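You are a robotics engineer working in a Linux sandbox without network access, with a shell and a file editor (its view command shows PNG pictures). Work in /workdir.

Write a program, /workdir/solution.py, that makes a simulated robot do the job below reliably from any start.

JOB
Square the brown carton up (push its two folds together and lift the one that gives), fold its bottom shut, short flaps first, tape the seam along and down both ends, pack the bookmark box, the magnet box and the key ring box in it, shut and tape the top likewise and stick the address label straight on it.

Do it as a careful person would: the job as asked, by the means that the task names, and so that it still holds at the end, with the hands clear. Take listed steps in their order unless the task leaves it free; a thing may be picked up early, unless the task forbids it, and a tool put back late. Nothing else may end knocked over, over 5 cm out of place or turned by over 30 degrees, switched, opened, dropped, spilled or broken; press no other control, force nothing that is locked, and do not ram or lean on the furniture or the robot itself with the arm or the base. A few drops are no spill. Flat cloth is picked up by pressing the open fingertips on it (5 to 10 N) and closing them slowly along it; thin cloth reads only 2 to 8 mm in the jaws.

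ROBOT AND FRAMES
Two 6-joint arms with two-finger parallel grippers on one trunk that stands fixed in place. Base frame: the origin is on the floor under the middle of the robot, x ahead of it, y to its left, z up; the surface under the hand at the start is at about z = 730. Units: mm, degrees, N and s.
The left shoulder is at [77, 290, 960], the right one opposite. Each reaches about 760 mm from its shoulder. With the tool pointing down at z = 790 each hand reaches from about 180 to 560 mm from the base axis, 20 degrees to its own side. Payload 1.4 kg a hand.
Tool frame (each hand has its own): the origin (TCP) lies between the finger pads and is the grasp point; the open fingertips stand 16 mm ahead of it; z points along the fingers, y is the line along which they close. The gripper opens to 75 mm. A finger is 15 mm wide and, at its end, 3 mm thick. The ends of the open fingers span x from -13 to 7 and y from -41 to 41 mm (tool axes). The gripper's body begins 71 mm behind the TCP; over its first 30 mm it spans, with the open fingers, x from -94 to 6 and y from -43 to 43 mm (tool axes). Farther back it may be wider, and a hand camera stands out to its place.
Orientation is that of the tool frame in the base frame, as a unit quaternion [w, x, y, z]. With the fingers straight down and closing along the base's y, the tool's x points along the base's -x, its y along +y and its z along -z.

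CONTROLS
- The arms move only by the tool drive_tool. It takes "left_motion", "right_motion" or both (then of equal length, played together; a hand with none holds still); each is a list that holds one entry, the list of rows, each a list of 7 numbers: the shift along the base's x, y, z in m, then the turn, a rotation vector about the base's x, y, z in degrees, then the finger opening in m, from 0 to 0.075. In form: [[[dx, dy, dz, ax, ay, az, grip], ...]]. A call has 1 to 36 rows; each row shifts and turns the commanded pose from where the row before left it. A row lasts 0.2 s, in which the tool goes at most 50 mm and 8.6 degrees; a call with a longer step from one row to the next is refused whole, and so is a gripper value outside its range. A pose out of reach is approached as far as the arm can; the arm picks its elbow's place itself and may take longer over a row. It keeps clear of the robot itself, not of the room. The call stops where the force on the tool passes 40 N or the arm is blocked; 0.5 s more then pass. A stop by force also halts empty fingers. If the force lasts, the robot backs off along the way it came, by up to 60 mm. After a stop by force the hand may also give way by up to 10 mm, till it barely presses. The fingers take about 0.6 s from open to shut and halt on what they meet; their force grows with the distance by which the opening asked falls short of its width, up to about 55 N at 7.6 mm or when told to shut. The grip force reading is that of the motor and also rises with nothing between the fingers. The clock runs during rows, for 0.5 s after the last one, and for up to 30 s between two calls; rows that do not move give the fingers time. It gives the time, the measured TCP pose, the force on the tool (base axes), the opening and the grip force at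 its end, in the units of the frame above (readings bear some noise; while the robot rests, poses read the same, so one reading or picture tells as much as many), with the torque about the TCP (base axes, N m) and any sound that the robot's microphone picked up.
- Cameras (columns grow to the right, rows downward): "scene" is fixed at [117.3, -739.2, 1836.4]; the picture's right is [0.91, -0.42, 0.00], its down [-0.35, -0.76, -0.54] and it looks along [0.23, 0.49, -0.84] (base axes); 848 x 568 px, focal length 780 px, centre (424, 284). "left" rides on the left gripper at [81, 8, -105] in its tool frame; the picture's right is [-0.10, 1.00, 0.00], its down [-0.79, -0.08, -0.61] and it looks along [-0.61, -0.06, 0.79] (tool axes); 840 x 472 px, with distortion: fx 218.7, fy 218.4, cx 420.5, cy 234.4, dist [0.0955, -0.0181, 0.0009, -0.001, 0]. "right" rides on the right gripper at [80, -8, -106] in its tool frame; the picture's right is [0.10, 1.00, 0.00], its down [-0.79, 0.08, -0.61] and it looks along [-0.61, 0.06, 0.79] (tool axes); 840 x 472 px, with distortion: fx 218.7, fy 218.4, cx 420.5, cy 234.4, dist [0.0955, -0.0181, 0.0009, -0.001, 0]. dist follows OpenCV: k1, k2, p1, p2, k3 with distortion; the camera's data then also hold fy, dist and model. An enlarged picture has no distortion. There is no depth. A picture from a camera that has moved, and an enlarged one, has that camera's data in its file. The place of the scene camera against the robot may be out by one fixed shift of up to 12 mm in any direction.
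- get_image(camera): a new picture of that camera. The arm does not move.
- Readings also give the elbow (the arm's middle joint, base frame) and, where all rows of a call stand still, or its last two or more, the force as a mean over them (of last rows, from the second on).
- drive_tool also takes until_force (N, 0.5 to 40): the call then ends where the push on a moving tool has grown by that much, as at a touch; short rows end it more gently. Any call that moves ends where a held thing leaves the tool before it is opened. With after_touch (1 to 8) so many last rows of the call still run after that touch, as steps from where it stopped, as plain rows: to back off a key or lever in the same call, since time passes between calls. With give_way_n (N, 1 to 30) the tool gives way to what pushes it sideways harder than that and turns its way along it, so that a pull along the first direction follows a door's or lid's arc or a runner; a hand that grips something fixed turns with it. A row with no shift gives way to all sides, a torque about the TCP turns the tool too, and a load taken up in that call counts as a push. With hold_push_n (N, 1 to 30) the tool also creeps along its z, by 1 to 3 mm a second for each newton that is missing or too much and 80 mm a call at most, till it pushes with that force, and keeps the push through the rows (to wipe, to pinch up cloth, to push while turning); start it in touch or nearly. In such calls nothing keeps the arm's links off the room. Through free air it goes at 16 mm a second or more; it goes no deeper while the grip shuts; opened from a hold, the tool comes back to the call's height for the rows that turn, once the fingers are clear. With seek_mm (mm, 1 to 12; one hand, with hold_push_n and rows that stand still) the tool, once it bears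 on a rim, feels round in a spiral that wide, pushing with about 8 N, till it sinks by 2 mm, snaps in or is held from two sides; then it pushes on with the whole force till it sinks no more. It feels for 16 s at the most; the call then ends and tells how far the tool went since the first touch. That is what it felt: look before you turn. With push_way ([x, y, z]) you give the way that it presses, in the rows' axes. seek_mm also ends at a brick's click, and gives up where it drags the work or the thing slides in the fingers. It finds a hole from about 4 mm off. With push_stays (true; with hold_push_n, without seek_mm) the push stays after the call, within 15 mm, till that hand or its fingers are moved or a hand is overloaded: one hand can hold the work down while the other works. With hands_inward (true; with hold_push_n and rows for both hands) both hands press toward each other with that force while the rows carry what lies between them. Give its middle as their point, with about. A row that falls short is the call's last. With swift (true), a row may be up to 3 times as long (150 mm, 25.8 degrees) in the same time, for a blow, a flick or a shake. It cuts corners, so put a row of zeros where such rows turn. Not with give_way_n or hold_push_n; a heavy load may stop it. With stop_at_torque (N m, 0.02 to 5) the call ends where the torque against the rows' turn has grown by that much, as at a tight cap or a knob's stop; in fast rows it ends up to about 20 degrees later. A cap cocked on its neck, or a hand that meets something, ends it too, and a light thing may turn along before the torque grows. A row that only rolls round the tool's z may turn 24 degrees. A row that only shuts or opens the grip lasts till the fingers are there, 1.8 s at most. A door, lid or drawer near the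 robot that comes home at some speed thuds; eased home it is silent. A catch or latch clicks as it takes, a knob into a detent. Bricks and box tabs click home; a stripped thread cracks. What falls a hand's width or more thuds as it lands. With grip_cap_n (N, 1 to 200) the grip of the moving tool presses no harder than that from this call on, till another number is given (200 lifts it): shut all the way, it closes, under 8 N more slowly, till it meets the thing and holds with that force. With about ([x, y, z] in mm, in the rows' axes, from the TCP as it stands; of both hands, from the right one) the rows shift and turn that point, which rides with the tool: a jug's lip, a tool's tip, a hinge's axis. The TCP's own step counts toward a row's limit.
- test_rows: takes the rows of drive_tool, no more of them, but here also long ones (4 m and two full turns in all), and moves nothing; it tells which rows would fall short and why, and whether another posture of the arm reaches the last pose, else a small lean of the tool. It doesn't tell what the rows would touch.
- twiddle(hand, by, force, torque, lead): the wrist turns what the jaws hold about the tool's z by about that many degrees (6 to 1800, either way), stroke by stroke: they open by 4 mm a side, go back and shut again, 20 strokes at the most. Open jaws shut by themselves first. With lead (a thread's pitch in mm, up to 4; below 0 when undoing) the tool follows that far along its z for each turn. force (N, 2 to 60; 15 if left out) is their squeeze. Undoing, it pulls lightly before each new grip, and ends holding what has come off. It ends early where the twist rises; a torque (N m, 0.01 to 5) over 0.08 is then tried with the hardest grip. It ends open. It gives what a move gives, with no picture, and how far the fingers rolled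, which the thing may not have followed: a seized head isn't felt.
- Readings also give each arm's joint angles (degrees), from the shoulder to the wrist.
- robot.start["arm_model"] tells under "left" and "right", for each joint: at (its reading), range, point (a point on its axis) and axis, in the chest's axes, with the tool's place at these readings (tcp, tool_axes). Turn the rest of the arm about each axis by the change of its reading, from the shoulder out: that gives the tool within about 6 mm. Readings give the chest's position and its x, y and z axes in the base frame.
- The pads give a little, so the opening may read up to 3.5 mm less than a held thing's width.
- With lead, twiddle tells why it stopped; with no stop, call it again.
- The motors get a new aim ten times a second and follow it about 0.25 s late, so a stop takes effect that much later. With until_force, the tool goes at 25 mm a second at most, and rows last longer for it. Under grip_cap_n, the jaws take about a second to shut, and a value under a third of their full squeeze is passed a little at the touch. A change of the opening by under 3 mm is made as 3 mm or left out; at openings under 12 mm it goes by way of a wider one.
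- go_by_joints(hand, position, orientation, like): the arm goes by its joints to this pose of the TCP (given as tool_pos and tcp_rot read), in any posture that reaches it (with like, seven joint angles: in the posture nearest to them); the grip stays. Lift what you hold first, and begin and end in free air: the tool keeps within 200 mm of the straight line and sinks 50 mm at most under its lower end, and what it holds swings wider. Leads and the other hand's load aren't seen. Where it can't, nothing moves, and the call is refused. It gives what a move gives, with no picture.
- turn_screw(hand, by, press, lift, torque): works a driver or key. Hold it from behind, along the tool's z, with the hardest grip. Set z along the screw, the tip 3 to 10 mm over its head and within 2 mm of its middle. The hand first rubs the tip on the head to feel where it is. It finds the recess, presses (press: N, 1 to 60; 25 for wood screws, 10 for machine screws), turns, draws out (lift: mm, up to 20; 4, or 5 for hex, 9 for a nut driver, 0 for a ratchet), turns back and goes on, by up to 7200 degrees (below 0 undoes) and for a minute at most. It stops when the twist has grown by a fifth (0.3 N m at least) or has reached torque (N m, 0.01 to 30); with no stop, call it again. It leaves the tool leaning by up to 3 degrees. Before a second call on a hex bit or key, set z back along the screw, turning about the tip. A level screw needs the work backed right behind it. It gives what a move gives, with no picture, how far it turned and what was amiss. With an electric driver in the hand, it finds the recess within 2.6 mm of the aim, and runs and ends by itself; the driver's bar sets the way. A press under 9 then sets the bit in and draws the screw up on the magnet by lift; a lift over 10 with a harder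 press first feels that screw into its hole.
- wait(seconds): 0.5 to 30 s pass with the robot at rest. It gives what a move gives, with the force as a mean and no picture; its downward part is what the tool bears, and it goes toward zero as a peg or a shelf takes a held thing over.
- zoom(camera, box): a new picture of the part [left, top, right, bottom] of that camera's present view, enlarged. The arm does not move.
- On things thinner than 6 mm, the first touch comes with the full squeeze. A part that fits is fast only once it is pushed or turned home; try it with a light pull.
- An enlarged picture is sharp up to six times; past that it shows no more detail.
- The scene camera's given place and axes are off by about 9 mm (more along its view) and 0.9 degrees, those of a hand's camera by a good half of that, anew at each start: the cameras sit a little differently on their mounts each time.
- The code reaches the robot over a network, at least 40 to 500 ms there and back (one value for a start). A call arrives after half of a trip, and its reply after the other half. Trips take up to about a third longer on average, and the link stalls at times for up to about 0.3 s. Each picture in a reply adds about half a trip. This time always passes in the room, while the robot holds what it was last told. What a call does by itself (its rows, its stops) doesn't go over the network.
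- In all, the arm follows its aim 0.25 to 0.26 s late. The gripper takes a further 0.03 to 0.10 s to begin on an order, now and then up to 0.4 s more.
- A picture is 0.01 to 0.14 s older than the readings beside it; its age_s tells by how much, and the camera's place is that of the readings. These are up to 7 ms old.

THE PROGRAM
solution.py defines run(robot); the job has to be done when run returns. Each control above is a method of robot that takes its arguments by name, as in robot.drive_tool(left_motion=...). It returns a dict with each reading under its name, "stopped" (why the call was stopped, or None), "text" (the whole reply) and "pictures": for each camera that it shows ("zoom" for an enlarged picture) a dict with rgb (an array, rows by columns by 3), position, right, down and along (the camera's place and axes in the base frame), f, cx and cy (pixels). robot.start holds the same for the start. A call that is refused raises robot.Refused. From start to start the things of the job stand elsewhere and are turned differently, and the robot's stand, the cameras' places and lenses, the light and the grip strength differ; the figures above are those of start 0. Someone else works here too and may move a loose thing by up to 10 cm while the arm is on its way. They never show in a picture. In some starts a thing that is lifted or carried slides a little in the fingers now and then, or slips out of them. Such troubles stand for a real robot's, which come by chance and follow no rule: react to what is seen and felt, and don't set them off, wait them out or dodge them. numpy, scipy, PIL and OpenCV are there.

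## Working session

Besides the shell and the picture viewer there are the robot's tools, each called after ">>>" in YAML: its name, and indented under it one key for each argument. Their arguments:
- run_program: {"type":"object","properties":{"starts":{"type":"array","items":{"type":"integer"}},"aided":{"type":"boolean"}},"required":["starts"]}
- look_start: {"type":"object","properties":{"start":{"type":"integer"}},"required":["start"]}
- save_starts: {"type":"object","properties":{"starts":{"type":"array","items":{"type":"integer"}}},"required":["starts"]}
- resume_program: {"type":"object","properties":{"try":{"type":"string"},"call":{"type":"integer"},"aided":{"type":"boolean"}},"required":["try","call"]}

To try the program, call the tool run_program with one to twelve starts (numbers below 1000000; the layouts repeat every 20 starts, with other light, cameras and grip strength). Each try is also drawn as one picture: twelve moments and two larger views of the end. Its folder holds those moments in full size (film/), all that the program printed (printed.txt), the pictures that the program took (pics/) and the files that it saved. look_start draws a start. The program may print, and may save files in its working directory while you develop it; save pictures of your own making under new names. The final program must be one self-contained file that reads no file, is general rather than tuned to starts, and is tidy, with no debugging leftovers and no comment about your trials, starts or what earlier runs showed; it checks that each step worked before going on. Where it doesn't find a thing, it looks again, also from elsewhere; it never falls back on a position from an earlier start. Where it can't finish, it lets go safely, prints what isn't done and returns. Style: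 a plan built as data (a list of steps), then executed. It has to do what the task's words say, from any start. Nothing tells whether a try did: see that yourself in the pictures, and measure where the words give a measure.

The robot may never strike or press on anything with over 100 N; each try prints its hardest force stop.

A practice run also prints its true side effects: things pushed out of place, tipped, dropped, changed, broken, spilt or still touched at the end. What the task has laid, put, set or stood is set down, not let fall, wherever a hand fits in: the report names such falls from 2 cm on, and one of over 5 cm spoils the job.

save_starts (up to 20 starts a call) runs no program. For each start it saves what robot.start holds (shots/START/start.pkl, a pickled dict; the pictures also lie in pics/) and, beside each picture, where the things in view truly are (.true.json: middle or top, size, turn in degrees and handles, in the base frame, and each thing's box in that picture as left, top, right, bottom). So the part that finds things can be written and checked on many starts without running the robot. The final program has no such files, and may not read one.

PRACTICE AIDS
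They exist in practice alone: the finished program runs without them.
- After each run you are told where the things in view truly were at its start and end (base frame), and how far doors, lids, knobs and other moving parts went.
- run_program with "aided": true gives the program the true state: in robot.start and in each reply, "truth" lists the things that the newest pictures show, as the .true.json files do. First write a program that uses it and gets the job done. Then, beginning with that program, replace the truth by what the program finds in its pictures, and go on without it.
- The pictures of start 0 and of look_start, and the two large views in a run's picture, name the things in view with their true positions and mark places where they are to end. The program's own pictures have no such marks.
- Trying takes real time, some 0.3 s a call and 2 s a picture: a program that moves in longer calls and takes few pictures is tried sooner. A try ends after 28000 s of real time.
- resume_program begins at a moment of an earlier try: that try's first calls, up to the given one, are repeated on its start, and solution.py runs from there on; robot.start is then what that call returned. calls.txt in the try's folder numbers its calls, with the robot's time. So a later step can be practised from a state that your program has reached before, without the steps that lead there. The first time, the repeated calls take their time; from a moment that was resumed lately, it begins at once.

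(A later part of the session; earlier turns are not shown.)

```bash
cd /workdir; cat fin/g_clear.py
```

```text
# ---------------------------------------------------------------- picking things up and making room

WORK_EDGE = 85  # the carton is worked on to the right of this y
GUN_EDGE = -520  # the tape gun waits to the right of this y
GRASP_HEIGHT = 22
SLIDE_LAG = 6  # by which a box trails the fingertips that slide it
LEAN_LIFT = 0.6  # mm per degree, which keeps the lower finger off the table
Grasp = namedtuple("Grasp", "tilt offset flip lean rise", defaults=(0,))
Grasp.__doc__ = """How a box is taken across its width: the tool's tilt and place along it, its heading, its
lean across it, and how much higher than usual it stays."""
BOX_GRASPS = [Grasp(*values, lean) for lean in (0, 12, -12) for values in nearest_first(both_ways(10, 4), (0, 15, -15), (0, 180))]


def box_aim(box, grasp):
    """The open hand round a box."""
    height = GRASP_HEIGHT - box.size[2] / 2 - 0.1 * abs(grasp.tilt) + LEAN_LIFT * abs(grasp.lean) + grasp.rise
    rotation = box.rotation @ rx(grasp.lean) @ leaning(grasp.flip, grasp.tilt)
    return Aim(box.at(grasp.offset, 0, height), rotation, min(75.0, box.size[1] + 18 + 0.5 * abs(grasp.lean)))


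def grasp_ease(job, hand, name, box, grasp, floor):
    aim = box_aim(box, grasp)
    least = job.rig.ease([{hand: aim}, {hand: aim.up(60)}], [name], floor)
    if box.floor < TABLE_Z + 15:
        tips = np.array([aim.point + aim.rotation @ (x, y * (aim.grip / 2 + 3), 0) for x in (-15, 3) for y in (1, -1)])
        least = min(least, gaps(tips, stacked([job.things["table"].desk()])).min())
    return least


def pick_box(job, hand, name, grasp):
    rig = job.rig
    job.approach(name, {hand: box_aim(job.things[name], grasp).up(job.things[name].size[2] + 32).gripping(75.0)})
    box = job.things[name]
    aim = box_aim(box, grasp)
    rig.move({hand: aim.moved((box.size[2] + 8) * box.rotation[:, 2])})
    rig.settle(hand)
    if rig.move({hand: aim}, speed=5, touch=7):
        rig.move({hand: aim.up(60)})
        job.lost[name] = hand
        raise Trouble(f"the fingers met something beside the {name}")
    rig.settle(hand)
    rig.grip([hand], 0.0, 14)
    if not -7 < rig[hand].gap() - box.size[1] < 3 + 0.5 * abs(grasp.lean):
        rig.grip([hand], aim.grip)
        rig.move({hand: aim.up(60)})
        job.lost[name] = hand
        raise Trouble(f"the {name} is not between the fingers")
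    job.take(hand, name, box_aim(box, grasp._replace(lean=0)).up(LEAN_LIFT * abs(grasp.lean)), box.size[1] - 2)
    lift_off(job, hand)


def lift_off(job, hand):
    """Raises the hand's load, drawing it away from anything that overhangs it."""
    arm = job.rig[hand]
    ways = ([arm.aim.up(18), arm.aim.moved((x, y, 30)), arm.aim.moved((x, y, 55))]
            for x, y in nearest_first((0, -12, -24), both_ways(12, 2)))
    way = best(ways, lambda aims, floor: job.rig.ease([{hand: aim, "cargo": {hand: arm.cargo}} for aim in aims[1:]],
                                                      (), floor), 12)[0]
    job.rig.move(*({hand: aim} for aim in way), speed=12)


def way_out(aim):
    """Two aims that take the open hand off a thing. A finger that lies under it is drawn out first."""
    if abs(aim.rotation[2, 1]) < 0.7:
        return [aim.up(45), aim.up(80)]
    drawn = aim.moved(-45 * unit(at_height(aim.rotation[:, 2], 0)))
    return [drawn, drawn.up(70)]


def set_down(job, hand, target):
    """Lowers what the hand holds onto the target's place and lets go of it."""
    rig, arm = job.rig, job.rig[hand]
    aim = arm.cargo.aim_for(target)
    rig.move({hand: aim.up(14)}, speed=12)
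    arm.correct(0.85, UP)
    rig.move({hand: aim.up(6)}, speed=4)
    rig.move({hand: aim}, speed=3, grip_cap_n=14)
    opening = min(75.0, job.loads[hand].gap + (38 if isinstance(target, Gun) else 20))
    job.leave(hand, target)
    rig.grip([hand], opening)
    rig.move(*({hand: stage} for stage in way_out(arm.aim)), loose=True)


def put_back(job, hand):
    """Sets the hand's load down where it was taken from."""
    origin = job.loads[hand].origin
    job.rig.travel({hand: job.rig[hand].cargo.aim_for(origin).up(60)}, speed=30)
    set_down(job, hand, origin)


def move_box(job, hand, name, target, grasp):
    rig = job.rig
    job.park(OTHER[hand])
    pick_box(job, hand, name, grasp)
    there = box_aim(target, grasp._replace(lean=0))
    rig.travel({hand: there.up(55).gripping(0.0)}, speed=30)
    set_down(job, hand, target)
    rig.grip([hand], 75.0)
    if not job.glance(name, [hand]):
        job.find(name, hand)


def box_grasps(job, hand, name, box, least=2):
    """The grasps by which a hand can take a box, each with its margin."""
    grasps = ((grasp, grasp_ease(job, hand, name, box, grasp, least)) for grasp in BOX_GRASPS)
    return ((grasp, margin) for grasp, margin in grasps if margin > least)


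def best_move(job, hand, name, targets, enough=12):
    """The first of the targets that a box can be moved to with ease: the target and grasp, and the margin."""
    grasps = list(itertools.islice(box_grasps(job, hand, name, job.things[name]), 30))

    def score(option, floor):
        target, (grasp, margin) = option
        return margin if margin <= floor else min(margin, grasp_ease(job, hand, name, target, grasp._replace(lean=0), floor))

    option, margin = best(itertools.product(targets, grasps), score, min(enough, max([0] + [m for _, m in grasps])))
    return option and (option[0], option[1][0]), margin


def box_places(job, name):
    """Free places for a box left of the work, the most out of the way first."""
    box, table = job.things[name], job.things["table"]
    solids, places = job.rig.solids("table", name), []
    for x, y, yaw in itertools.product(range(30, 400, 15), range(-220, 170, 12), (0, 90, 30, -30)):
        place = box.laid(table, table.at(x, y, 0), yaw)
        local = (place.outline - table.centre) @ table.rotation
        if place.floor > TABLE_Z + 15:
            safe = local[:, 0].max() < 205 and x < 165 and local[:, 1].min() > 5 and y > 45
        else:
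            safe = table.overhang(place.outline) < 12 and gaps(place.outline, stacked([table.desk()])).min() > 12
        jaws = np.array([place.at(k, side * (box.size[1] / 2 + 14), 0) for k in (-15, 15) for side in (1, -1)])
        if (safe and place.outline[:, 1].min() > WORK_EDGE + 15 and place.centre[0] > 215
                and gaps(place.outline, solids).min() > 19 and gaps(jaws, solids).min() > 10):
            places.append((max(-y, y / 2 + 60) + 0.15 * x + 0.2 * abs(yaw), place))
    places = [place for _, place in sorted(places, key=lambda entry: entry[0])][:120]
    return [place.varied("turn", flip) for place in places for flip in (0, 180)]


def staging(job, names):
    """Moves that get these boxes out of the way one after the other, or None."""
    before, moves = dict(job.things), []
    for name in names:
        move, margin = best_move(job, LEFT, name, box_places(job, name))
        if margin < 2:
            break
        moves.append((name, *move))
        job.things[name] = move[0]
    job.things.update(before)
    return moves if len(moves) == len(names) else None


def clearing(job, names):
    """The fewest moves that get these boxes out of the way."""
    for order in (order for count in range(4) for order in itertools.permutations(BOXES, count)):
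        moves = staging(job, order) if set(names) <= set(order) else None
        if moves is not None:
            return moves
    raise HemmedIn("there is no room to set the boxes aside", sorted(BOXES, key=lambda name: job.space(job.things[name], name)))


def pass_on(job, taker, name, handy):
    """Lays a box at a place that is handy for one hand, by as wide a margin as can be had."""
    spots = nearest_first(both_ways(18, 7), both_ways(15, 4), (0, 20, 40, 60))
    spots = [job.things[name].laid(job.things["table"], vec(350 + x, y, 0), -yaw * SIDE[taker]) for x, y, yaw in spots]
    for hand, wanted in itertools.product((OTHER[taker], taker), (14, 10, 6)):
        places = itertools.islice((place for place in spots if job.space(place, name) > wanted + 8 and handy(place, wanted)), 30)
        move, margin = best_move(job, hand, name, [place.varied("turn", flip) for place in places for flip in (0, 180)])
        if margin >= wanted / 3:
            return move_box(job, hand, name, *move)
    raise HemmedIn(f"the {name} can't be taken where it lies", [name])


def pass_to_left(job, name):
    pass_on(job, LEFT, name, lambda place, wanted: any(box_grasps(job, LEFT, name, place, wanted - 2)))


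def lay_flat(job, name):
    """Takes a fallen box off what it has come to lie on."""
    moves = staging(job, [name])
    if moves:
        move_box(job, LEFT, *moves[0])
    else:
        pass_to_left(job, name)


def free_places(job, name, room):
    """The places that a box can be slid to, where it has that much room and a hand can take it."""
    box, table = job.things[name], job.things["table"]
    tight = min(job.space(box, name), 8) - 2
    for x, y in nearest_first(both_ways(25, 7), both_ways(25, 7))[1:]:
        place = box.placed(box.centre + (x, y, 0), box.yaw)
        if (job.space(place, name, overhang=room) > room
                and {table.level(point) for point in place.outline} == {table.level(box.centre)}
                and all(job.space(stage, name) > tight for stage in between(box, place, 8))
                and any(any(box_grasps(job, hand, name, place, 9)) for hand in HANDS)):
            yield place


def on_top(box, along, tool):
    """The fingertips on a box's middle, or toward one of its ends."""
    return tip_at(box.at(along * (box.size[0] / 2 - 17), 0, box.size[2] / 2 + 2), tool)


def sliding_ease(job, slide, floor):
    name, place, hand, along, tool = slide
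    stages = [job.things[name], *(between(job.things[name], place, 3) if place else ())]
    return job.rig.ease([{hand: on_top(box, along, tool).up(up)} for box in stages for up in (0, 35)], [name], floor)


def slides(job, name, room):
    """Ways to slide a box. Fingers that are tilted much farther would not touch it with their pads."""
    poses = nearest_first(both_ways(30, 4), (15, 0, 30, -15, -30), both_ways(25, 2), (0, -1, 1))
    holds = [(hand, along, rz(heading(job.things[name].centre - SHOULDER[hand]) + turn) @ rx(lean) @ leaning(0, tilt))
             for turn, tilt, lean, along in poses for hand in HANDS]
    holds = [hold for hold in holds if sliding_ease(job, (name, None, *hold), 2) > 2]
    return ((name, place, *hold) for place in itertools.islice(free_places(job, name, room), 10) for hold in holds)


def slide_free(job, names):
    """Slides one of these boxes, which no hand can get round, into the open under the fingertips; or else its neighbour."""
    rig, hemmed = job.rig, stacked([part for name in names for part in job.things[name].blocks()])
    beside = [name for name in BOXES if name in job.things and gaps(job.things[name].outline, hemmed).min() < 40]
    ways = (slide for name in dict.fromkeys([*names, *beside]) for slide in slides(job, name, 16 if name in names else 46))
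    name, place, hand, along, tool = choose(ways, partial(sliding_ease, job), f"slide the {names[0]} free", enough=12)
    job.park(OTHER[hand])
    job.approach(name, {hand: on_top(job.things[name], along, tool).up(35)})
    rig.move({hand: on_top(job.things[name], along, tool).up(20)})
    rig.settle(hand)
    touch = rig.feel_down(hand, 40, 5)
    shift = at_height(place.centre - job.things[name].centre, 0)
    there = touch.moved(shift + SLIDE_LAG * unit(shift))
    rig.move({hand: touch.pushing(-5 * UP)}, {hand: there.pushing(-5 * UP)}, speed=8)
    job.things[name] = place
    rig.move({hand: there}, {hand: there.up(35)})
    job.find(name, hand)


def clear_boxes(job):
    """Has the left hand set aside the boxes that lie in the carton's way. The right hand passes it those that it can't take."""
    for _ in range(3):
        in_the_way = [name for name in BOXES if job.things[name].outline[:, 1].min() < WORK_EDGE]
        near = [name for name in in_the_way if any(box_grasps(job, LEFT, name, job.things[name]))]
        for name, target, grasp in clearing(job, near):
            move_box(job, LEFT, name, target, grasp)
        for name in sorted(set(in_the_way) - set(near)):
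            pass_to_left(job, name)


# -- the tape gun

GunGrasp = namedtuple("GunGrasp", "along tilt roll lean")
GunGrasp.__doc__ = "Where along its handle the gun is taken, and the tool's tilt along it, its roll, and its lean across it."
WORKING_GRASP = GunGrasp(-38, 18, 180, 0)
FLAT_LEAN = 68  # reaches farthest, and lets the gun be turned over
GUN_GRASPS = [GunGrasp(*values, lean) for lean in (0, 22, -22, FLAT_LEAN, -FLAT_LEAN)
              for values in nearest_first((-66, -88, -110), (14, 2, 26, -10, 40, -25, -40), (0, 180))]
GUN_GRASPS += [GunGrasp(-49, -27, roll, lean) for lean in (0, 22, -22) for roll in (0, 180)]  # for a handle that points away


def gun_aim(gun, grasp):
    """The open hand round the gun's handle, with the lower finger clear of the table."""
    rotation = gun.rotation @ rx(grasp.lean - gun.over) @ leaning(0, grasp.tilt, grasp.roll)
    return Aim(gun.at(grasp.along, -17, 0), rotation, 60.0).up(0.08 * abs(grasp.lean)).back(0.08 * abs(grasp.lean))


def gun_ease(job, gun, grasp, floor):
    aim = gun_aim(gun, grasp)
    return job.rig.ease([{RIGHT: stage, "at": gun} for stage in (aim, *way_out(aim))], [GUN], floor)


def pick_gun(job, grasp):
    rig = job.rig
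    job.approach(GUN, {RIGHT: way_out(gun_aim(job.things[GUN], grasp))[-1].gripping(75.0)})
    aim = gun_aim(job.things[GUN], grasp)
    near, clear = ({RIGHT: stage} for stage in way_out(aim))
    rig.move(near)
    rig.settle(RIGHT)
    if rig.move({RIGHT: aim}, speed=5, touch=7):
        rig.move(near, clear)
        job.lost[GUN] = RIGHT
        raise Trouble("the fingers met something beside the tape gun's handle")
    rig.settle(RIGHT)
    rig.grip([RIGHT], 0.0)
    if not 17 < rig[RIGHT].gap() < 26 + min(20, 0.5 * abs(wrap(grasp.lean - job.things[GUN].over, 0, 180))):
        rig.grip([RIGHT], aim.grip)
        rig.move(near, clear)
        job.lost[GUN] = RIGHT
        raise Trouble("the tape gun's handle is not between the fingers")
    job.take(RIGHT, GUN, rig[RIGHT].here(), 22)


def turned_grasp(grasp, gun, target):
    """A grasp of the gun once that lies as the target does; None if the hand would then come from below."""
    lean = wrap(90 * round(grasp.lean / 90) + target.over - gun.over) if target.over != gun.over else grasp.lean
    return grasp._replace(lean=float(np.clip(lean, -FLAT_LEAN, FLAT_LEAN))) if abs(lean) <= 90 else None


def gun_move(job, gun, targets):
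    """The first of the targets that a gun can be moved to, with the grasp as it is before and after; and the margin."""
    leeway = np.clip(-job.space(gun, GUN, overhang=200), 0, 12)  # the fingers may touch what it lies against
    grasps = [(grasp, leeway + gun_ease(job, gun, grasp, 2 - leeway)) for grasp in GUN_GRASPS
              if gun.at(grasp.along, -17, 0)[2] > TABLE_Z + 25]
    grasps = [(grasp, margin) for grasp, margin in grasps if margin > 2]
    moves = ((target, grasp, turned_grasp(grasp, gun, target), margin) for target in targets for grasp, margin in grasps)
    move, margin = best((move for move in moves if move[2]),
                        lambda move, floor: min(move[3], gun_ease(job, move[0], move[2], floor)),
                        min(11, max([0] + [margin for _, margin in grasps])))
    return move and move[:3], margin


def shift_gun(job, targets):
    """Moves the gun to one of the targets: just off the table, unless it has to be turned over or to pass something."""
    rig, gun = job.rig, job.things[GUN]
    move, margin = gun_move(job, gun, targets)
    if margin < 2:
        raise Trouble("there is no room to move the tape gun")
    target, before, after = move
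    low = gun.over == target.over and min(job.space(stage, GUN, overhang=200) for stage in between(gun, target, 8)) > 0
    pick_gun(job, before)
    job.gun_home = job.gun_home or job.loads[RIGHT].origin
    there = gun_aim(target, after).gripping(0.0)
    if low:
        rig.move({RIGHT: rig[RIGHT].aim.up(18)}, {RIGHT: there.up(18)}, speed=10, turn=4)
    else:
        lift_off(job, RIGHT)
        rig.travel({RIGHT: there.up(75)}, speed=20)
        rig.move({RIGHT: there.up(35)}, speed=8)
        rig[RIGHT].cargo = target.seen_from(there)
    set_down(job, RIGHT, target)
    job.find(GUN, RIGHT)


def readiness(job, gun, floor=0):
    """By what margin the gun lies out of the carton's way, and so that it can be taken for taping."""
    if gun.over != FACE_UP:
        return -100
    least = min(job.space(gun, GUN, overhang=70) / 2, 12 + (GUN_EDGE - gun.outline[:, 1].max()) / 5)
    for grasp in (GUN_GRASPS[0], WORKING_GRASP):
        least = min(least, gun_ease(job, gun, grasp, floor)) if least > floor else least
    return least


def lies_ready(job):
    return readiness(job, job.things[GUN]) > 0


def stopovers(job, ready):
    """Free places between the gun and where it is to lie ready, from which it can be moved on to there."""
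    gun = job.things[GUN]
    for over, stage, turn in itertools.product(dict.fromkeys((FACE_UP, gun.over)), between(gun, ready, 3)[::-1],
                                               both_ways(30, 6)[:-1]):
        place = resting_gun(stage.centre, ready.yaw + turn, over)
        onward = [ready] if over == FACE_UP else [ready.placed(ready.centre, ready.yaw + turn) for turn in both_ways(30, 2)]
        if job.space(place, GUN, overhang=70) > 10 and gun_move(job, place, onward)[1] > 10:
            yield place


def ready_gun(job):
    """Lays the gun ready for taping, in as many moves as that takes."""
    job.find(GUN, RIGHT)
    spots = itertools.product(range(280, 480, 20), range(-700, -520, 10), (35, 45, 55))
    places = sorted((resting_gun(vec(x, y, 0), yaw) for x, y, yaw in spots),
                    key=partial(displacement, job.gun_home or job.things[GUN]))
    for _ in range(5):
        if job.gun_home is not None and lies_ready(job):
            return
        ready = choose(places, partial(readiness, job), "lay the tape gun ready", enough=11.5)
        direct = gun_move(job, job.things[GUN], [ready])[1] > 6
        shift_gun(job, itertools.chain([ready], () if direct else stopovers(job, ready)))
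    raise Trouble("the tape gun does not come to lie ready")


def return_gun(job):
    job.find(GUN, RIGHT)
    shift_gun(job, [job.gun_home])
    if displacement(job.things[GUN], job.gun_home) > 25:
        raise Trouble("the tape gun is not where it was to be set down")
```

```bash
cd /workdir; cat fin/z_plan.py; ls dev
```

```text
# ---------------------------------------------------------------- the plan

Step = namedtuple("Step", "words action arguments", defaults=((),))
PLAN = [
    Step("find the things", survey),
    Step("set the boxes aside", clear_boxes),
    Step("lay the tape gun ready", ready_gun),
    Step("square the carton up", square_up),
    Step("stand it bottom up", stand_up),
    Step("set it square", set_square),
    Step("fold the bottom's short flaps", fold_shorts),
    Step("fold the bottom's long flaps", fold_longs),
    Step("tape the bottom", tape),
    Step("check the bottom's tape", check_tape),
    Step("set the carton sideways", set_sideways),
    Step("tip it over", tip_over),
    Step("stand it on its bottom", stand_on_bottom),
    *(Step(f"pack the {name}", pack, (name,)) for name in BOXES),
    Step("bring the carton before the robot", bring_before),
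    Step("fold the top's short flaps", fold_shorts),
    Step("fold the top's long flaps", fold_longs),
    Step("tape the top", tape),
    Step("check the top's tape", check_tape),
    Step("stick the label on", stick_label),
    Step("press it down", press_label),
    Step("check the label", check_label),
    Step("put the tape gun back", return_gun),
    Step("take the hands clear", Job.park, HANDS),
]
TRIES = 8


def back_off(job, hand):
    """Lets go of the carton and takes the hand away from it."""
    arm = job.rig[hand]
    here = arm.here().gripping(max(arm.gap(), min(arm.gap() + 25, 75.0) * (arm.read("finger_force") > 4)))
    outs = [here.back(back).moved((ahead, 0, 0)) for back, ahead in ((50, 0), (25, 0), (0, 0), (0, 15))]
    ways = [[here, out, out.up(up)] for out in outs for up in (50, 20, 0)]
    way = best(ways, lambda aims, floor: min(map(arm.freedom, aims[1:])), 0)[0]
    try:
        job.rig.move(*({hand: aim} for aim in way), speed=12, loose=True)
    except Trouble as trouble:
        print(f"Backing off: {trouble}.")


def free_hands(job, keep=()):
    """After a trouble: notes what has slipped out, sets down what has not, and looks for what fell."""
    rig = job.rig
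    rig.take_reading(rig.robot.wait(seconds=1))
    for hand, load in list(job.loads.items()):
        if rig[hand].gap() < load.gap - 6:
            below = rig[hand].cargo.carried(rig[hand].here())
            job.leave(hand, load.origin.placed(below.centre, below.yaw))
            job.lost[load.name] = hand
    for hand in HANDS:
        if hand not in job.loads and not (hand == LEFT and job.holding) and norm(rig[hand].aim.tcp - PARK[hand].tcp) > 20:
            back_off(job, hand)
    for hand in [hand for hand, load in job.loads.items() if load.name not in keep]:
        put_back(job, hand)
    for name, hand in list(job.lost.items()):
        job.find(name, hand, afresh=True)
        del job.lost[name]


def take_stock(job, trouble):
    """After a trouble: frees the hands, looks at the carton anew, and sees to a box or tape gun that has fallen badly."""
    free_hands(job, [LABEL])
    if job.gun_home is not None and not job.holding:
        job.find(CARTON, RIGHT, afresh=True)
    if isinstance(trouble, HemmedIn):
        slide_free(job, trouble.names)
    for name in [name for name in BOXES if name in job.things]:
        if job.things[name].propped(job.things["table"]) and not lies_in(job.carton, job.things[name]):
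            lay_flat(job, name)
    if job.gun_home is not None and not job.labelled and not lies_ready(job):
        ready_gun(job)


def attempt(job, step):
    """Tries a step a few times, and tells whether it was done."""
    tries, last_trouble, job.slack = TRIES, None, 0
    while tries > 0:
        try:
            if last_trouble:
                take_stock(job, last_trouble)
            last_trouble = None
            step.action(job, *step.arguments)
            return True
        except Moved as news:
            print(f"About to {step.words}: {news}.")
            job.slack += 2
            tries, last_trouble = tries - 0.25, news if any(map(job.busy, HANDS)) else last_trouble
        except (Trouble, job.rig.robot.Refused) as trouble:
            print(f"Trying to {step.words}: {trouble}.")
            tries, last_trouble = tries - 1, trouble
    return False


def give_up(job):
    job.holding, job.lost = False, {}
    try:
        free_hands(job)
        job.park(*HANDS)
    except (Trouble, job.rig.robot.Refused) as trouble:
        print(f"Letting go: {trouble}.")


def run(robot):
    job = Job(robot)
    for number, step in enumerate(PLAN):
        if not attempt(job, step):
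            give_up(job)
            print("Not done: " + "; ".join(step.words for step in PLAN[number:]) + ".")
            return
    print("The carton is packed, taped shut and labelled.")
D
G
L
M5
N
R
S
T
Z
a1.py
a2.py
a3.py
an.py
ba.py
ba2.py
ba3.py
ba4.py
bld
c1.py
c10.py
c11.py
c2.py
c3.py
c4.py
c5.py
c6.py
c7.py
c8.py
c9.py
cam.py
dry
dry2
dry3.py
dry4.py
dry5.py
e1.py
e2.py
e3.py
e4.py
ed.py
ends.py
fm.py
g1.py
g10.py
g11.py
g12.py
g13.py
g14.py
g15.py
g16.py
g2.py
g3.py
g4.py
g5.py
g6.py
g7.py
g8.py
g9.py
gg.py
h1.py
hdr.py
hook.py
inj.py
inj_a.py
k1.py
k10.py
k11.py
k12.py
k13.py
k14.py
k2.py
k3.py
k4.py
k5.py
k6.py
k7.py
k8.py
k9.py
kin.py
lay.py
lib.py
lz.py
mk
mont.py
ms.py
mv.py
off.py
op.py
p1.py
p2.py
p26.py
p27.py
p28.py
p29.py
p3.py
p30.py
p31.py
p4.py
p5.py
p6.py
p602.py
pl.py
pr.py
pv.py
q1.py
q10.py
q11.py
q12.py
q13.py
q2.py
q3.py
q4.py
q5.py
q6.py
q7.py
q8.py
q9.py
s1.py
sf.py
sq.py
sq2.py
st.py
sv.py
t1.py
t10.py
t11.py
t12.py
t13.py
t14.py
t15.py
t16.py
t17.py
t18.py
t19.py
t2.py
t20.py
t21.py
t22.py
t23.py
t24.py
t25.py
t26.py
t27.py
t28.py
t29.py
t3.py
t30.py
t31.py
t32.py
t33.py
t34.py
t4.py
t5.py
t6.py
t7.py
t8.py
t9.py
tl.py
tm.py
tn.py
to.py
top.py
tp.py
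tr.py
u.py
v1.py
v2.py
vf.py
why.py
x1.py
x2.py
y1.py
y2.py
y3.py
y4.py
y5.py
```

```bash
cd /workdir; cat fin/d_things.py
```

```text
# ---------------------------------------------------------------- the things

def loop(*corners):
    return list(zip(corners, corners[1:] + corners[:1]))


def rectangle(x, y, half_x, half_y, z):
    return loop(*(vec(x + i * half_x, y + j * half_y, z) for i, j in ((1, 1), (1, -1), (-1, -1), (-1, 1))))


def circle(x, y, radius, z, parts=16):
    return loop(*(vec(x, y, z) + radius * rz(360 * k / parts)[:, 0] for k in range(parts)))


def cuboid(x, y, half_x, half_y, low, high):
    foot, top = rectangle(x, y, half_x, half_y, low), rectangle(x, y, half_x, half_y, high)
    return top + foot + [(a[0], b[0]) for a, b in zip(foot, top)]


@dataclass(frozen=True)
class Thing:
    """Something with a pose, edges to be seen and blocks to be kept clear of."""
    centre: np.ndarray
    rotation: np.ndarray
    spacing, weight, balance = 12, 0.0, (0, 0, 0)

    @property
    def yaw(self):
        return wrap(heading(self.rotation[:, 1]) - 90)

    def at(self, x, y, z):
        return self.centre + self.rotation @ (x, y, z)

    def placed(self, spot, yaw):
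        return replace(self, centre=at_height(spot, self.centre[2]), rotation=rz(yaw - self.yaw) @ self.rotation)

    def seen_from(self, aim):
        """The thing in the frame of a tool."""
        return replace(self, centre=(self.centre - aim.tcp) @ aim.rotation, rotation=aim.rotation.T @ self.rotation)

    def carried(self, aim):
        """A thing given in the frame of a tool, in the base frame."""
        return replace(self, centre=aim.tcp + aim.rotation @ self.centre, rotation=aim.rotation @ self.rotation)

    def aim_for(self, target, grip=0.0):
        """For a thing given in the frame of a tool: the aim that brings it to the target's pose."""
        rotation = target.rotation @ self.rotation.T
        return Aim(target.centre - rotation @ self.centre, rotation, grip)

    @cached_property
    def outline(self):
        """Points along all of its edges."""
        points = [np.linspace(a, b, 2 + int(norm(b - a) / 30)) for a, b in self.edges()]
        return np.vstack(points) @ self.rotation.T + self.centre

    @cached_property
    def bulk(self):
        return np.column_stack([self.outline, np.full(len(self.outline), 3)])

    def varied(self, name, amount):
            return replace(self, centre=self.centre + amount * np.eye(3)["xyz".index(name)])
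        if name == "yaw":
            return replace(self, rotation=rz(amount) @ self.rotation)
        return replace(self, rotation=self.rotation @ {"roll": rx, "pitch": ry, "turn": rz}[name](amount))

    def parts(self):
        return []

    def blocks(self):
        return [Block(self.at(*part.centre), self.rotation @ part.rotation, part.half) for part in self.parts()]

    def screens(self):
        """The blocks that hide what lies behind them."""
        return self.blocks()

    def edges(self):
        return []

    def sharp(self):
        """Which of the edges can be seen as such."""
        return np.ones(len(self.edges()), bool)


@dataclass(frozen=True)
class Unknown(Thing):
    """The space in which anything may stand before the robot has looked."""

    def parts(self):
        return [spanning((100, -900, 600), (1000, 330, 815)), spanning((-400, 330, 600), (1000, 1200, 880)),
                block(vec(490, -220, TABLE_Z) + ry(30) @ (60, 0, 150), ry(30), (60, 330, 160))]


@dataclass(frozen=True)
class Table(Thing):
    """Its origin is the near left corner of its top, beside which a higher desk ends. What is farther off gets a wide berth."""
    spacing = 30
    width = 1010

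    def parts(self):
        return [spanning((0, -self.width, -40), (900, 0, 0)), spanning((-500, 10, -100), (200, 700, 30)),
                spanning((-500, 230, -100), (900, 900, 130)),
                spanning((-300, -self.width - 600, -100), (900, -self.width - 90, 130))]

    def screens(self):
        return []

    def edges(self):
        return [(vec(0, 0, 0), vec(520, 0, 0)), (vec(0, 0, 0), vec(0, -self.width, 0))]

    def desk(self):
        return self.blocks()[1]

    def level(self, point):
        """The height of the top under a point."""
        x, y, _ = (point - self.centre) @ self.rotation
        return TABLE_Z + 30 * (x < 200 and y > 10)

    def overhang(self, points):
        """How far the outermost of the points lies beyond the near edge or a side edge."""
        local = (np.asarray(points) - self.centre) @ self.rotation
        return max(-local[:, 0].min(), local[:, 1].max(), -self.width - local[:, 1].min())


@dataclass(frozen=True)
class Plate(Thing):
    """The front of the plate on which the arms stand."""
    spacing = 20

    def edges(self):
        return [(vec(PLATE_FRONT, -380, z), vec(PLATE_FRONT, 380, z)) for z in PLATE_Z]


@dataclass(frozen=True)
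class Leaflet(Thing):
    """Its origin is the middle of its lower edge."""
    spacing = 25

    def parts(self):
        return [block(ry(30) @ (5, 0, 153), ry(30), (5, 212, 155)), block(ry(30) @ (50, 0, 60), ry(30), (50, 212, 62)),
                spanning((0, -210, -20), (195, 210, 1)), spanning((60, -210, 0), (195, 210, 90))]

    def edges(self):
        return [(ry(30) @ (0, *a), ry(30) @ (0, *b)) for a, b in loop((210, 3), (210, 303), (-210, 303), (-210, 3))]


@dataclass(frozen=True)
class Label(Thing):
    def parts(self):
        return [block((0, 0, 0), np.eye(3), (*LABEL_HALF, 1))]

    def edges(self):
        return rectangle(0, 0, *LABEL_HALF, 0)


@dataclass(frozen=True)
class Feeder(Label):
    """The label feeder. Its origin is the middle of the label, which sticks out toward -x."""

    def parts(self):
        return [spanning((-30, -60, -75), (84, 60, -3)), spanning((-57, -38, -3), (-30, 38, 0))]


@dataclass(frozen=True)
class Box(Thing):
    size: tuple = ()
    weight = 0.7

    @property
    def floor(self):
        return self.centre[2] - self.size[2] / 2

    def laid(self, table, spot, yaw):
        return Box(at_height(spot, table.level(spot) + self.size[2] / 2), rz(yaw), self.size)

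    def propped(self, table):
        return self.floor > table.level(self.centre) + 6 or self.rotation[2, 2] < 0.99

    def facing(self, yaw):
        """The same box, with that end as its front which points more nearly that way."""
        return self.varied("turn", 180 * (abs(wrap(self.yaw - yaw)) > 90))

    def swatch(self):
        """Rows of points that have its colour: on its top."""
        length, width, height = vec(*self.size) / 2
        return np.array([[self.at(x * length, y * width, height) for x in np.linspace(-0.85, 0.85, 12)]
                         for y in np.linspace(-0.7, 0.7, 5)])

    def parts(self):
        return [block((0, 0, 0), np.eye(3), vec(*self.size) / 2)]

    def edges(self):
        length, width, height = vec(*self.size) / 2
        return cuboid(0, 0, length, width, -height, height)


@dataclass(frozen=True)
class Gun(Thing):
    """The tape gun as it lies on its side, with x toward its nose."""
    over: int = 0  # how far it is turned about its length from the side on which it can be taken for taping
    spacing, weight, balance = 9, 4.6, (20, -10, 0)

    @property
    def yaw(self):
        return heading(self.rotation[:, 0])

    @cached_property
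    def bulk(self):
        return np.column_stack([GUN_BALLS[:, :3] @ self.rotation.T + self.centre, GUN_BALLS[:, 3]])

    def swatch(self):
        """A row of points that have its colour: along its handle."""
        return np.array([[self.at(x, -17, 0) for x in range(-140, -40, 8)]])

    def parts(self):
        roll = [block(GUN_HUB, rz(turn), (52, 22, 29)) for turn in (0, 45, 90, 135)]
        return roll + [block((-88.5, -17, 0), np.eye(3), (64.5, 11, 19)), block((118, -36, 0), rz(-35), (44, 16, 29)),
                       spanning((-36, -34, -29), (0, 24, -27))]

    def screens(self):
        roll = [Block(part.centre, part.rotation, part.half - (3, 0, 6)) for part in self.blocks()[:4]]
        return self.blocks()[4:5] + roll * (self.over == ON_RIM)

    def edges(self):
        face = circle(*GUN_HUB[:2], 37, 25) + circle(*GUN_HUB[:2], 53, 24) + circle(*GUN_ROLLER[:2], 11.5, 25, 6)
        back = [(a, b) for a, b in circle(*GUN_HUB[:2], 37, -25) + circle(*GUN_HUB[:2], 53, -24) if a[1] + b[1] > 60]
        if self.over == FACE_DOWN:
            return back + loop(*(vec(x, y, -27) for x, y in GUN_PLATE)) + cuboid(-94, -17, 58, 10, -10, 24)
        if self.rotation[2, 0] < -0.7:  # nose down, the roller is seen from the front as well
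            face += circle(*GUN_ROLLER[:2], 11.5, -25, 6) + [(GUN_ROLLER + (12, -2, -24), GUN_ROLLER + (12, -2, 24))]
        return face + back * (self.over == ON_RIM) + cuboid(-88.5, -17, 64, 10, -17, 17)


def resting_gun(spot, yaw, over=0):
    pitch, height = (20.4, 48) if over == ON_RIM else (0, 29)
    return Gun(at_height(spot, TABLE_Z + height), rz(yaw) @ ry(-pitch) @ rx(over), over)


LABEL_HALF = (57, 38)
FACE_UP, ON_RIM, FACE_DOWN = 0, -90, 180
GUN_HUB, GUN_ROLLER = vec(41, 9.5, 0), vec(142, -51, 0)
GUN_PLATE = ((-36, 24), (70, 27), (151, -43), (143, -52), (96, -41), (-36, -34))  # on the side that usually lies below
GUN_BALLS = np.array([[*(GUN_HUB + 27 * rz(turn)[:, 0] + z * UP), 28] for turn in range(0, 360, 60) for z in (-6, 6)]
                     + [[x, y, z, 15] for x, y in ((142, -51), (125, -32), (105, -20)) for z in (-15, 15)]
                     + [[x, -17, 0, 18] for x in range(-135, -10, 25)])

FLAP = 80
FLAT_SHEAR = 3.0
SIDES = ("far", "left", "near", "right")


@dataclass(frozen=True)
class Carton(Thing):
    """The carton. Its z points to the end that is worked on, its y to the left along the seam.

    shear is the angle between its walls (90 when square). flaps holds how far the four flaps at
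    that end are folded in, under the same for all those at the other end, and taped whether
    the seam at that end is. Flaps that are not among the creased ones stand nearly straight.
    """
    shear: float = 90.0
    flaps: tuple = (0.0, 0.0, 0.0, 0.0)
    under: float = 0.0
    taped: bool = False
    creased: frozenset = frozenset()
    spacing = 16

    @property
    def upright(self):
        return bool(self.rotation[2, 2] > 0.5)

    def flap(self, side):
        return self.flaps[SIDES.index(side)]

    def folded(self, **angles):
        return replace(self, flaps=tuple(angles.get(side, angle) for side, angle in zip(SIDES, self.flaps)))

    def creasing(self, *sides):
        return replace(self, creased=self.creased.union(sides))

    def sprung(self):
        """The same carton with nothing holding its flaps down."""
        far, near = (angle * (0.57 if angle > 60 else 1) for angle in (self.flap("far"), self.flap("near")))
        shorts = {side: min(self.flap(side), 68 if far < 25 else 89) for side in HANDS}
        return replace(self.folded(far=far, near=near, **shorts), taped=False)

    def varied(self, name, amount):
        if name in SIDES:
            fixed = self.taped or (name == "near" and not self.upright)
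            most = 2 if name not in self.creased else 100 if name in HANDS else 91
            return self if fixed else self.folded(**{name: float(np.clip(self.flap(name) + amount, -6, most))})
        if name == "shear":
            return replace(self, shear=self.shear + amount) if self.upright else self.sheared(self.shear + amount)
        return super().varied(name, amount).resting() if name == "pitch" else super().varied(name, amount)

    def resting(self):
        """The same carton, set down on the table."""
        lowest = (np.reshape(self.edges(), (-1, 3)) @ self.rotation[2]).min()
        return replace(self, centre=at_height(self.centre, TABLE_Z - lowest + 1.7 * (self.under > 45 or not self.upright)))

    def left_fold(self):
        """Of the lying carton: the middle of the fold on its left that lies on the table."""
        return at_height(self.at(0, 110 + 80 * cos_sin(self.shear)[0], 0), TABLE_Z)

    def sheared(self, shear):
        """The lying carton at another shear, with its lower wall where it is."""
        other = replace(self, shear=shear).resting()
        return replace(other, centre=other.centre + self.left_fold() - other.left_fold())

    def stood(self, ahead=0):
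        """The lying carton, stood on its far end."""
        return replace(self, centre=self.at(0, 0, -ahead), rotation=rz(self.yaw)).resting()

    def turned_about(self):
        """The same carton, seen with its left and right exchanged."""
        return replace(self, rotation=self.rotation @ rz(180), flaps=self.flaps[2:] + self.flaps[:2])

    def wall(self, side):
        """A wall's middle, its outward normal, the way along it, its half length and half height."""
        c, s = cos_sin(self.shear)
        sign = 1 if side in ("far", "left") else -1
        if side in ("far", "near"):
            return sign * vec(80 * s + 1.7, -80 * c, 0), sign * vec(1, 0, 0), sign * vec(0, 1, 0), 110 + 1.7 * s, 51
        along = vec(-80 * s - 1.7, 80 * c, 0)
        return sign * vec(0, 110 + 1.7 * s, 0), sign * vec(c, s, 0), sign * unit(along), norm(along), 47

    def flap_frame(self, side, angle=None, end=1):
        """The middle of a flap's hinge, and axes: out of the flap, along the hinge, up the flap."""
        middle, out, along, _, height = self.wall(side)
        c, s = cos_sin((self.flap(side) if end > 0 else self.under) if angle is None else angle)
        up = c * end * UP - s * out
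        return middle + end * height * UP, np.column_stack([np.cross(along, up), along, up])

    def on_flap(self, side, angle, reach, along=0.0, lift=0.0):
        """A point of a flap folded by that angle: from its hinge, to its left, and off its outer face."""
        hinge, frame = self.flap_frame(side, angle)
        return self.at(*(hinge + frame @ (lift, along, reach)))

    def parts(self):
        parts = []
        for side in SIDES:
            middle, _, along, half, height = self.wall(side)
            parts.append(block(middle, np.column_stack([np.cross(along, UP), along, UP]), (1.7, half, height)))
            for end in (1, -1):
                hinge, frame = self.flap_frame(side, end=end)
                parts.append(block(hinge + frame[:, 2] * FLAP / 2, frame, (1.7, half - 3.5, FLAP / 2)))
        return parts

    def edges(self):
        edges = []
        for side in SIDES:
            middle, _, along, half, _ = self.wall(side)
            edges.append((middle + half * along - 47 * UP, middle + half * along + 47 * UP))
            for end in (1, -1):
                hinge, frame = self.flap_frame(side, end=end)
                edges += loop(*(hinge + frame @ (0, k * (half - 3.5), reach)
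                                for k, reach in ((1, 0), (-1, 0), (-1, FLAP), (1, FLAP))))
        return edges

    def sharp(self):
        sharp = []
        for side, angle in zip(SIDES, self.flaps):
            sharp.append(self.shear > 25 or side in ("left", "right"))
            for bend, taped in ((angle, self.taped), (self.under, self.under > 45)):
                sharp += [bend > 25, True, not taped and (bend < 88 or side in ("far", "near")), True]
        return np.array(sharp)
```

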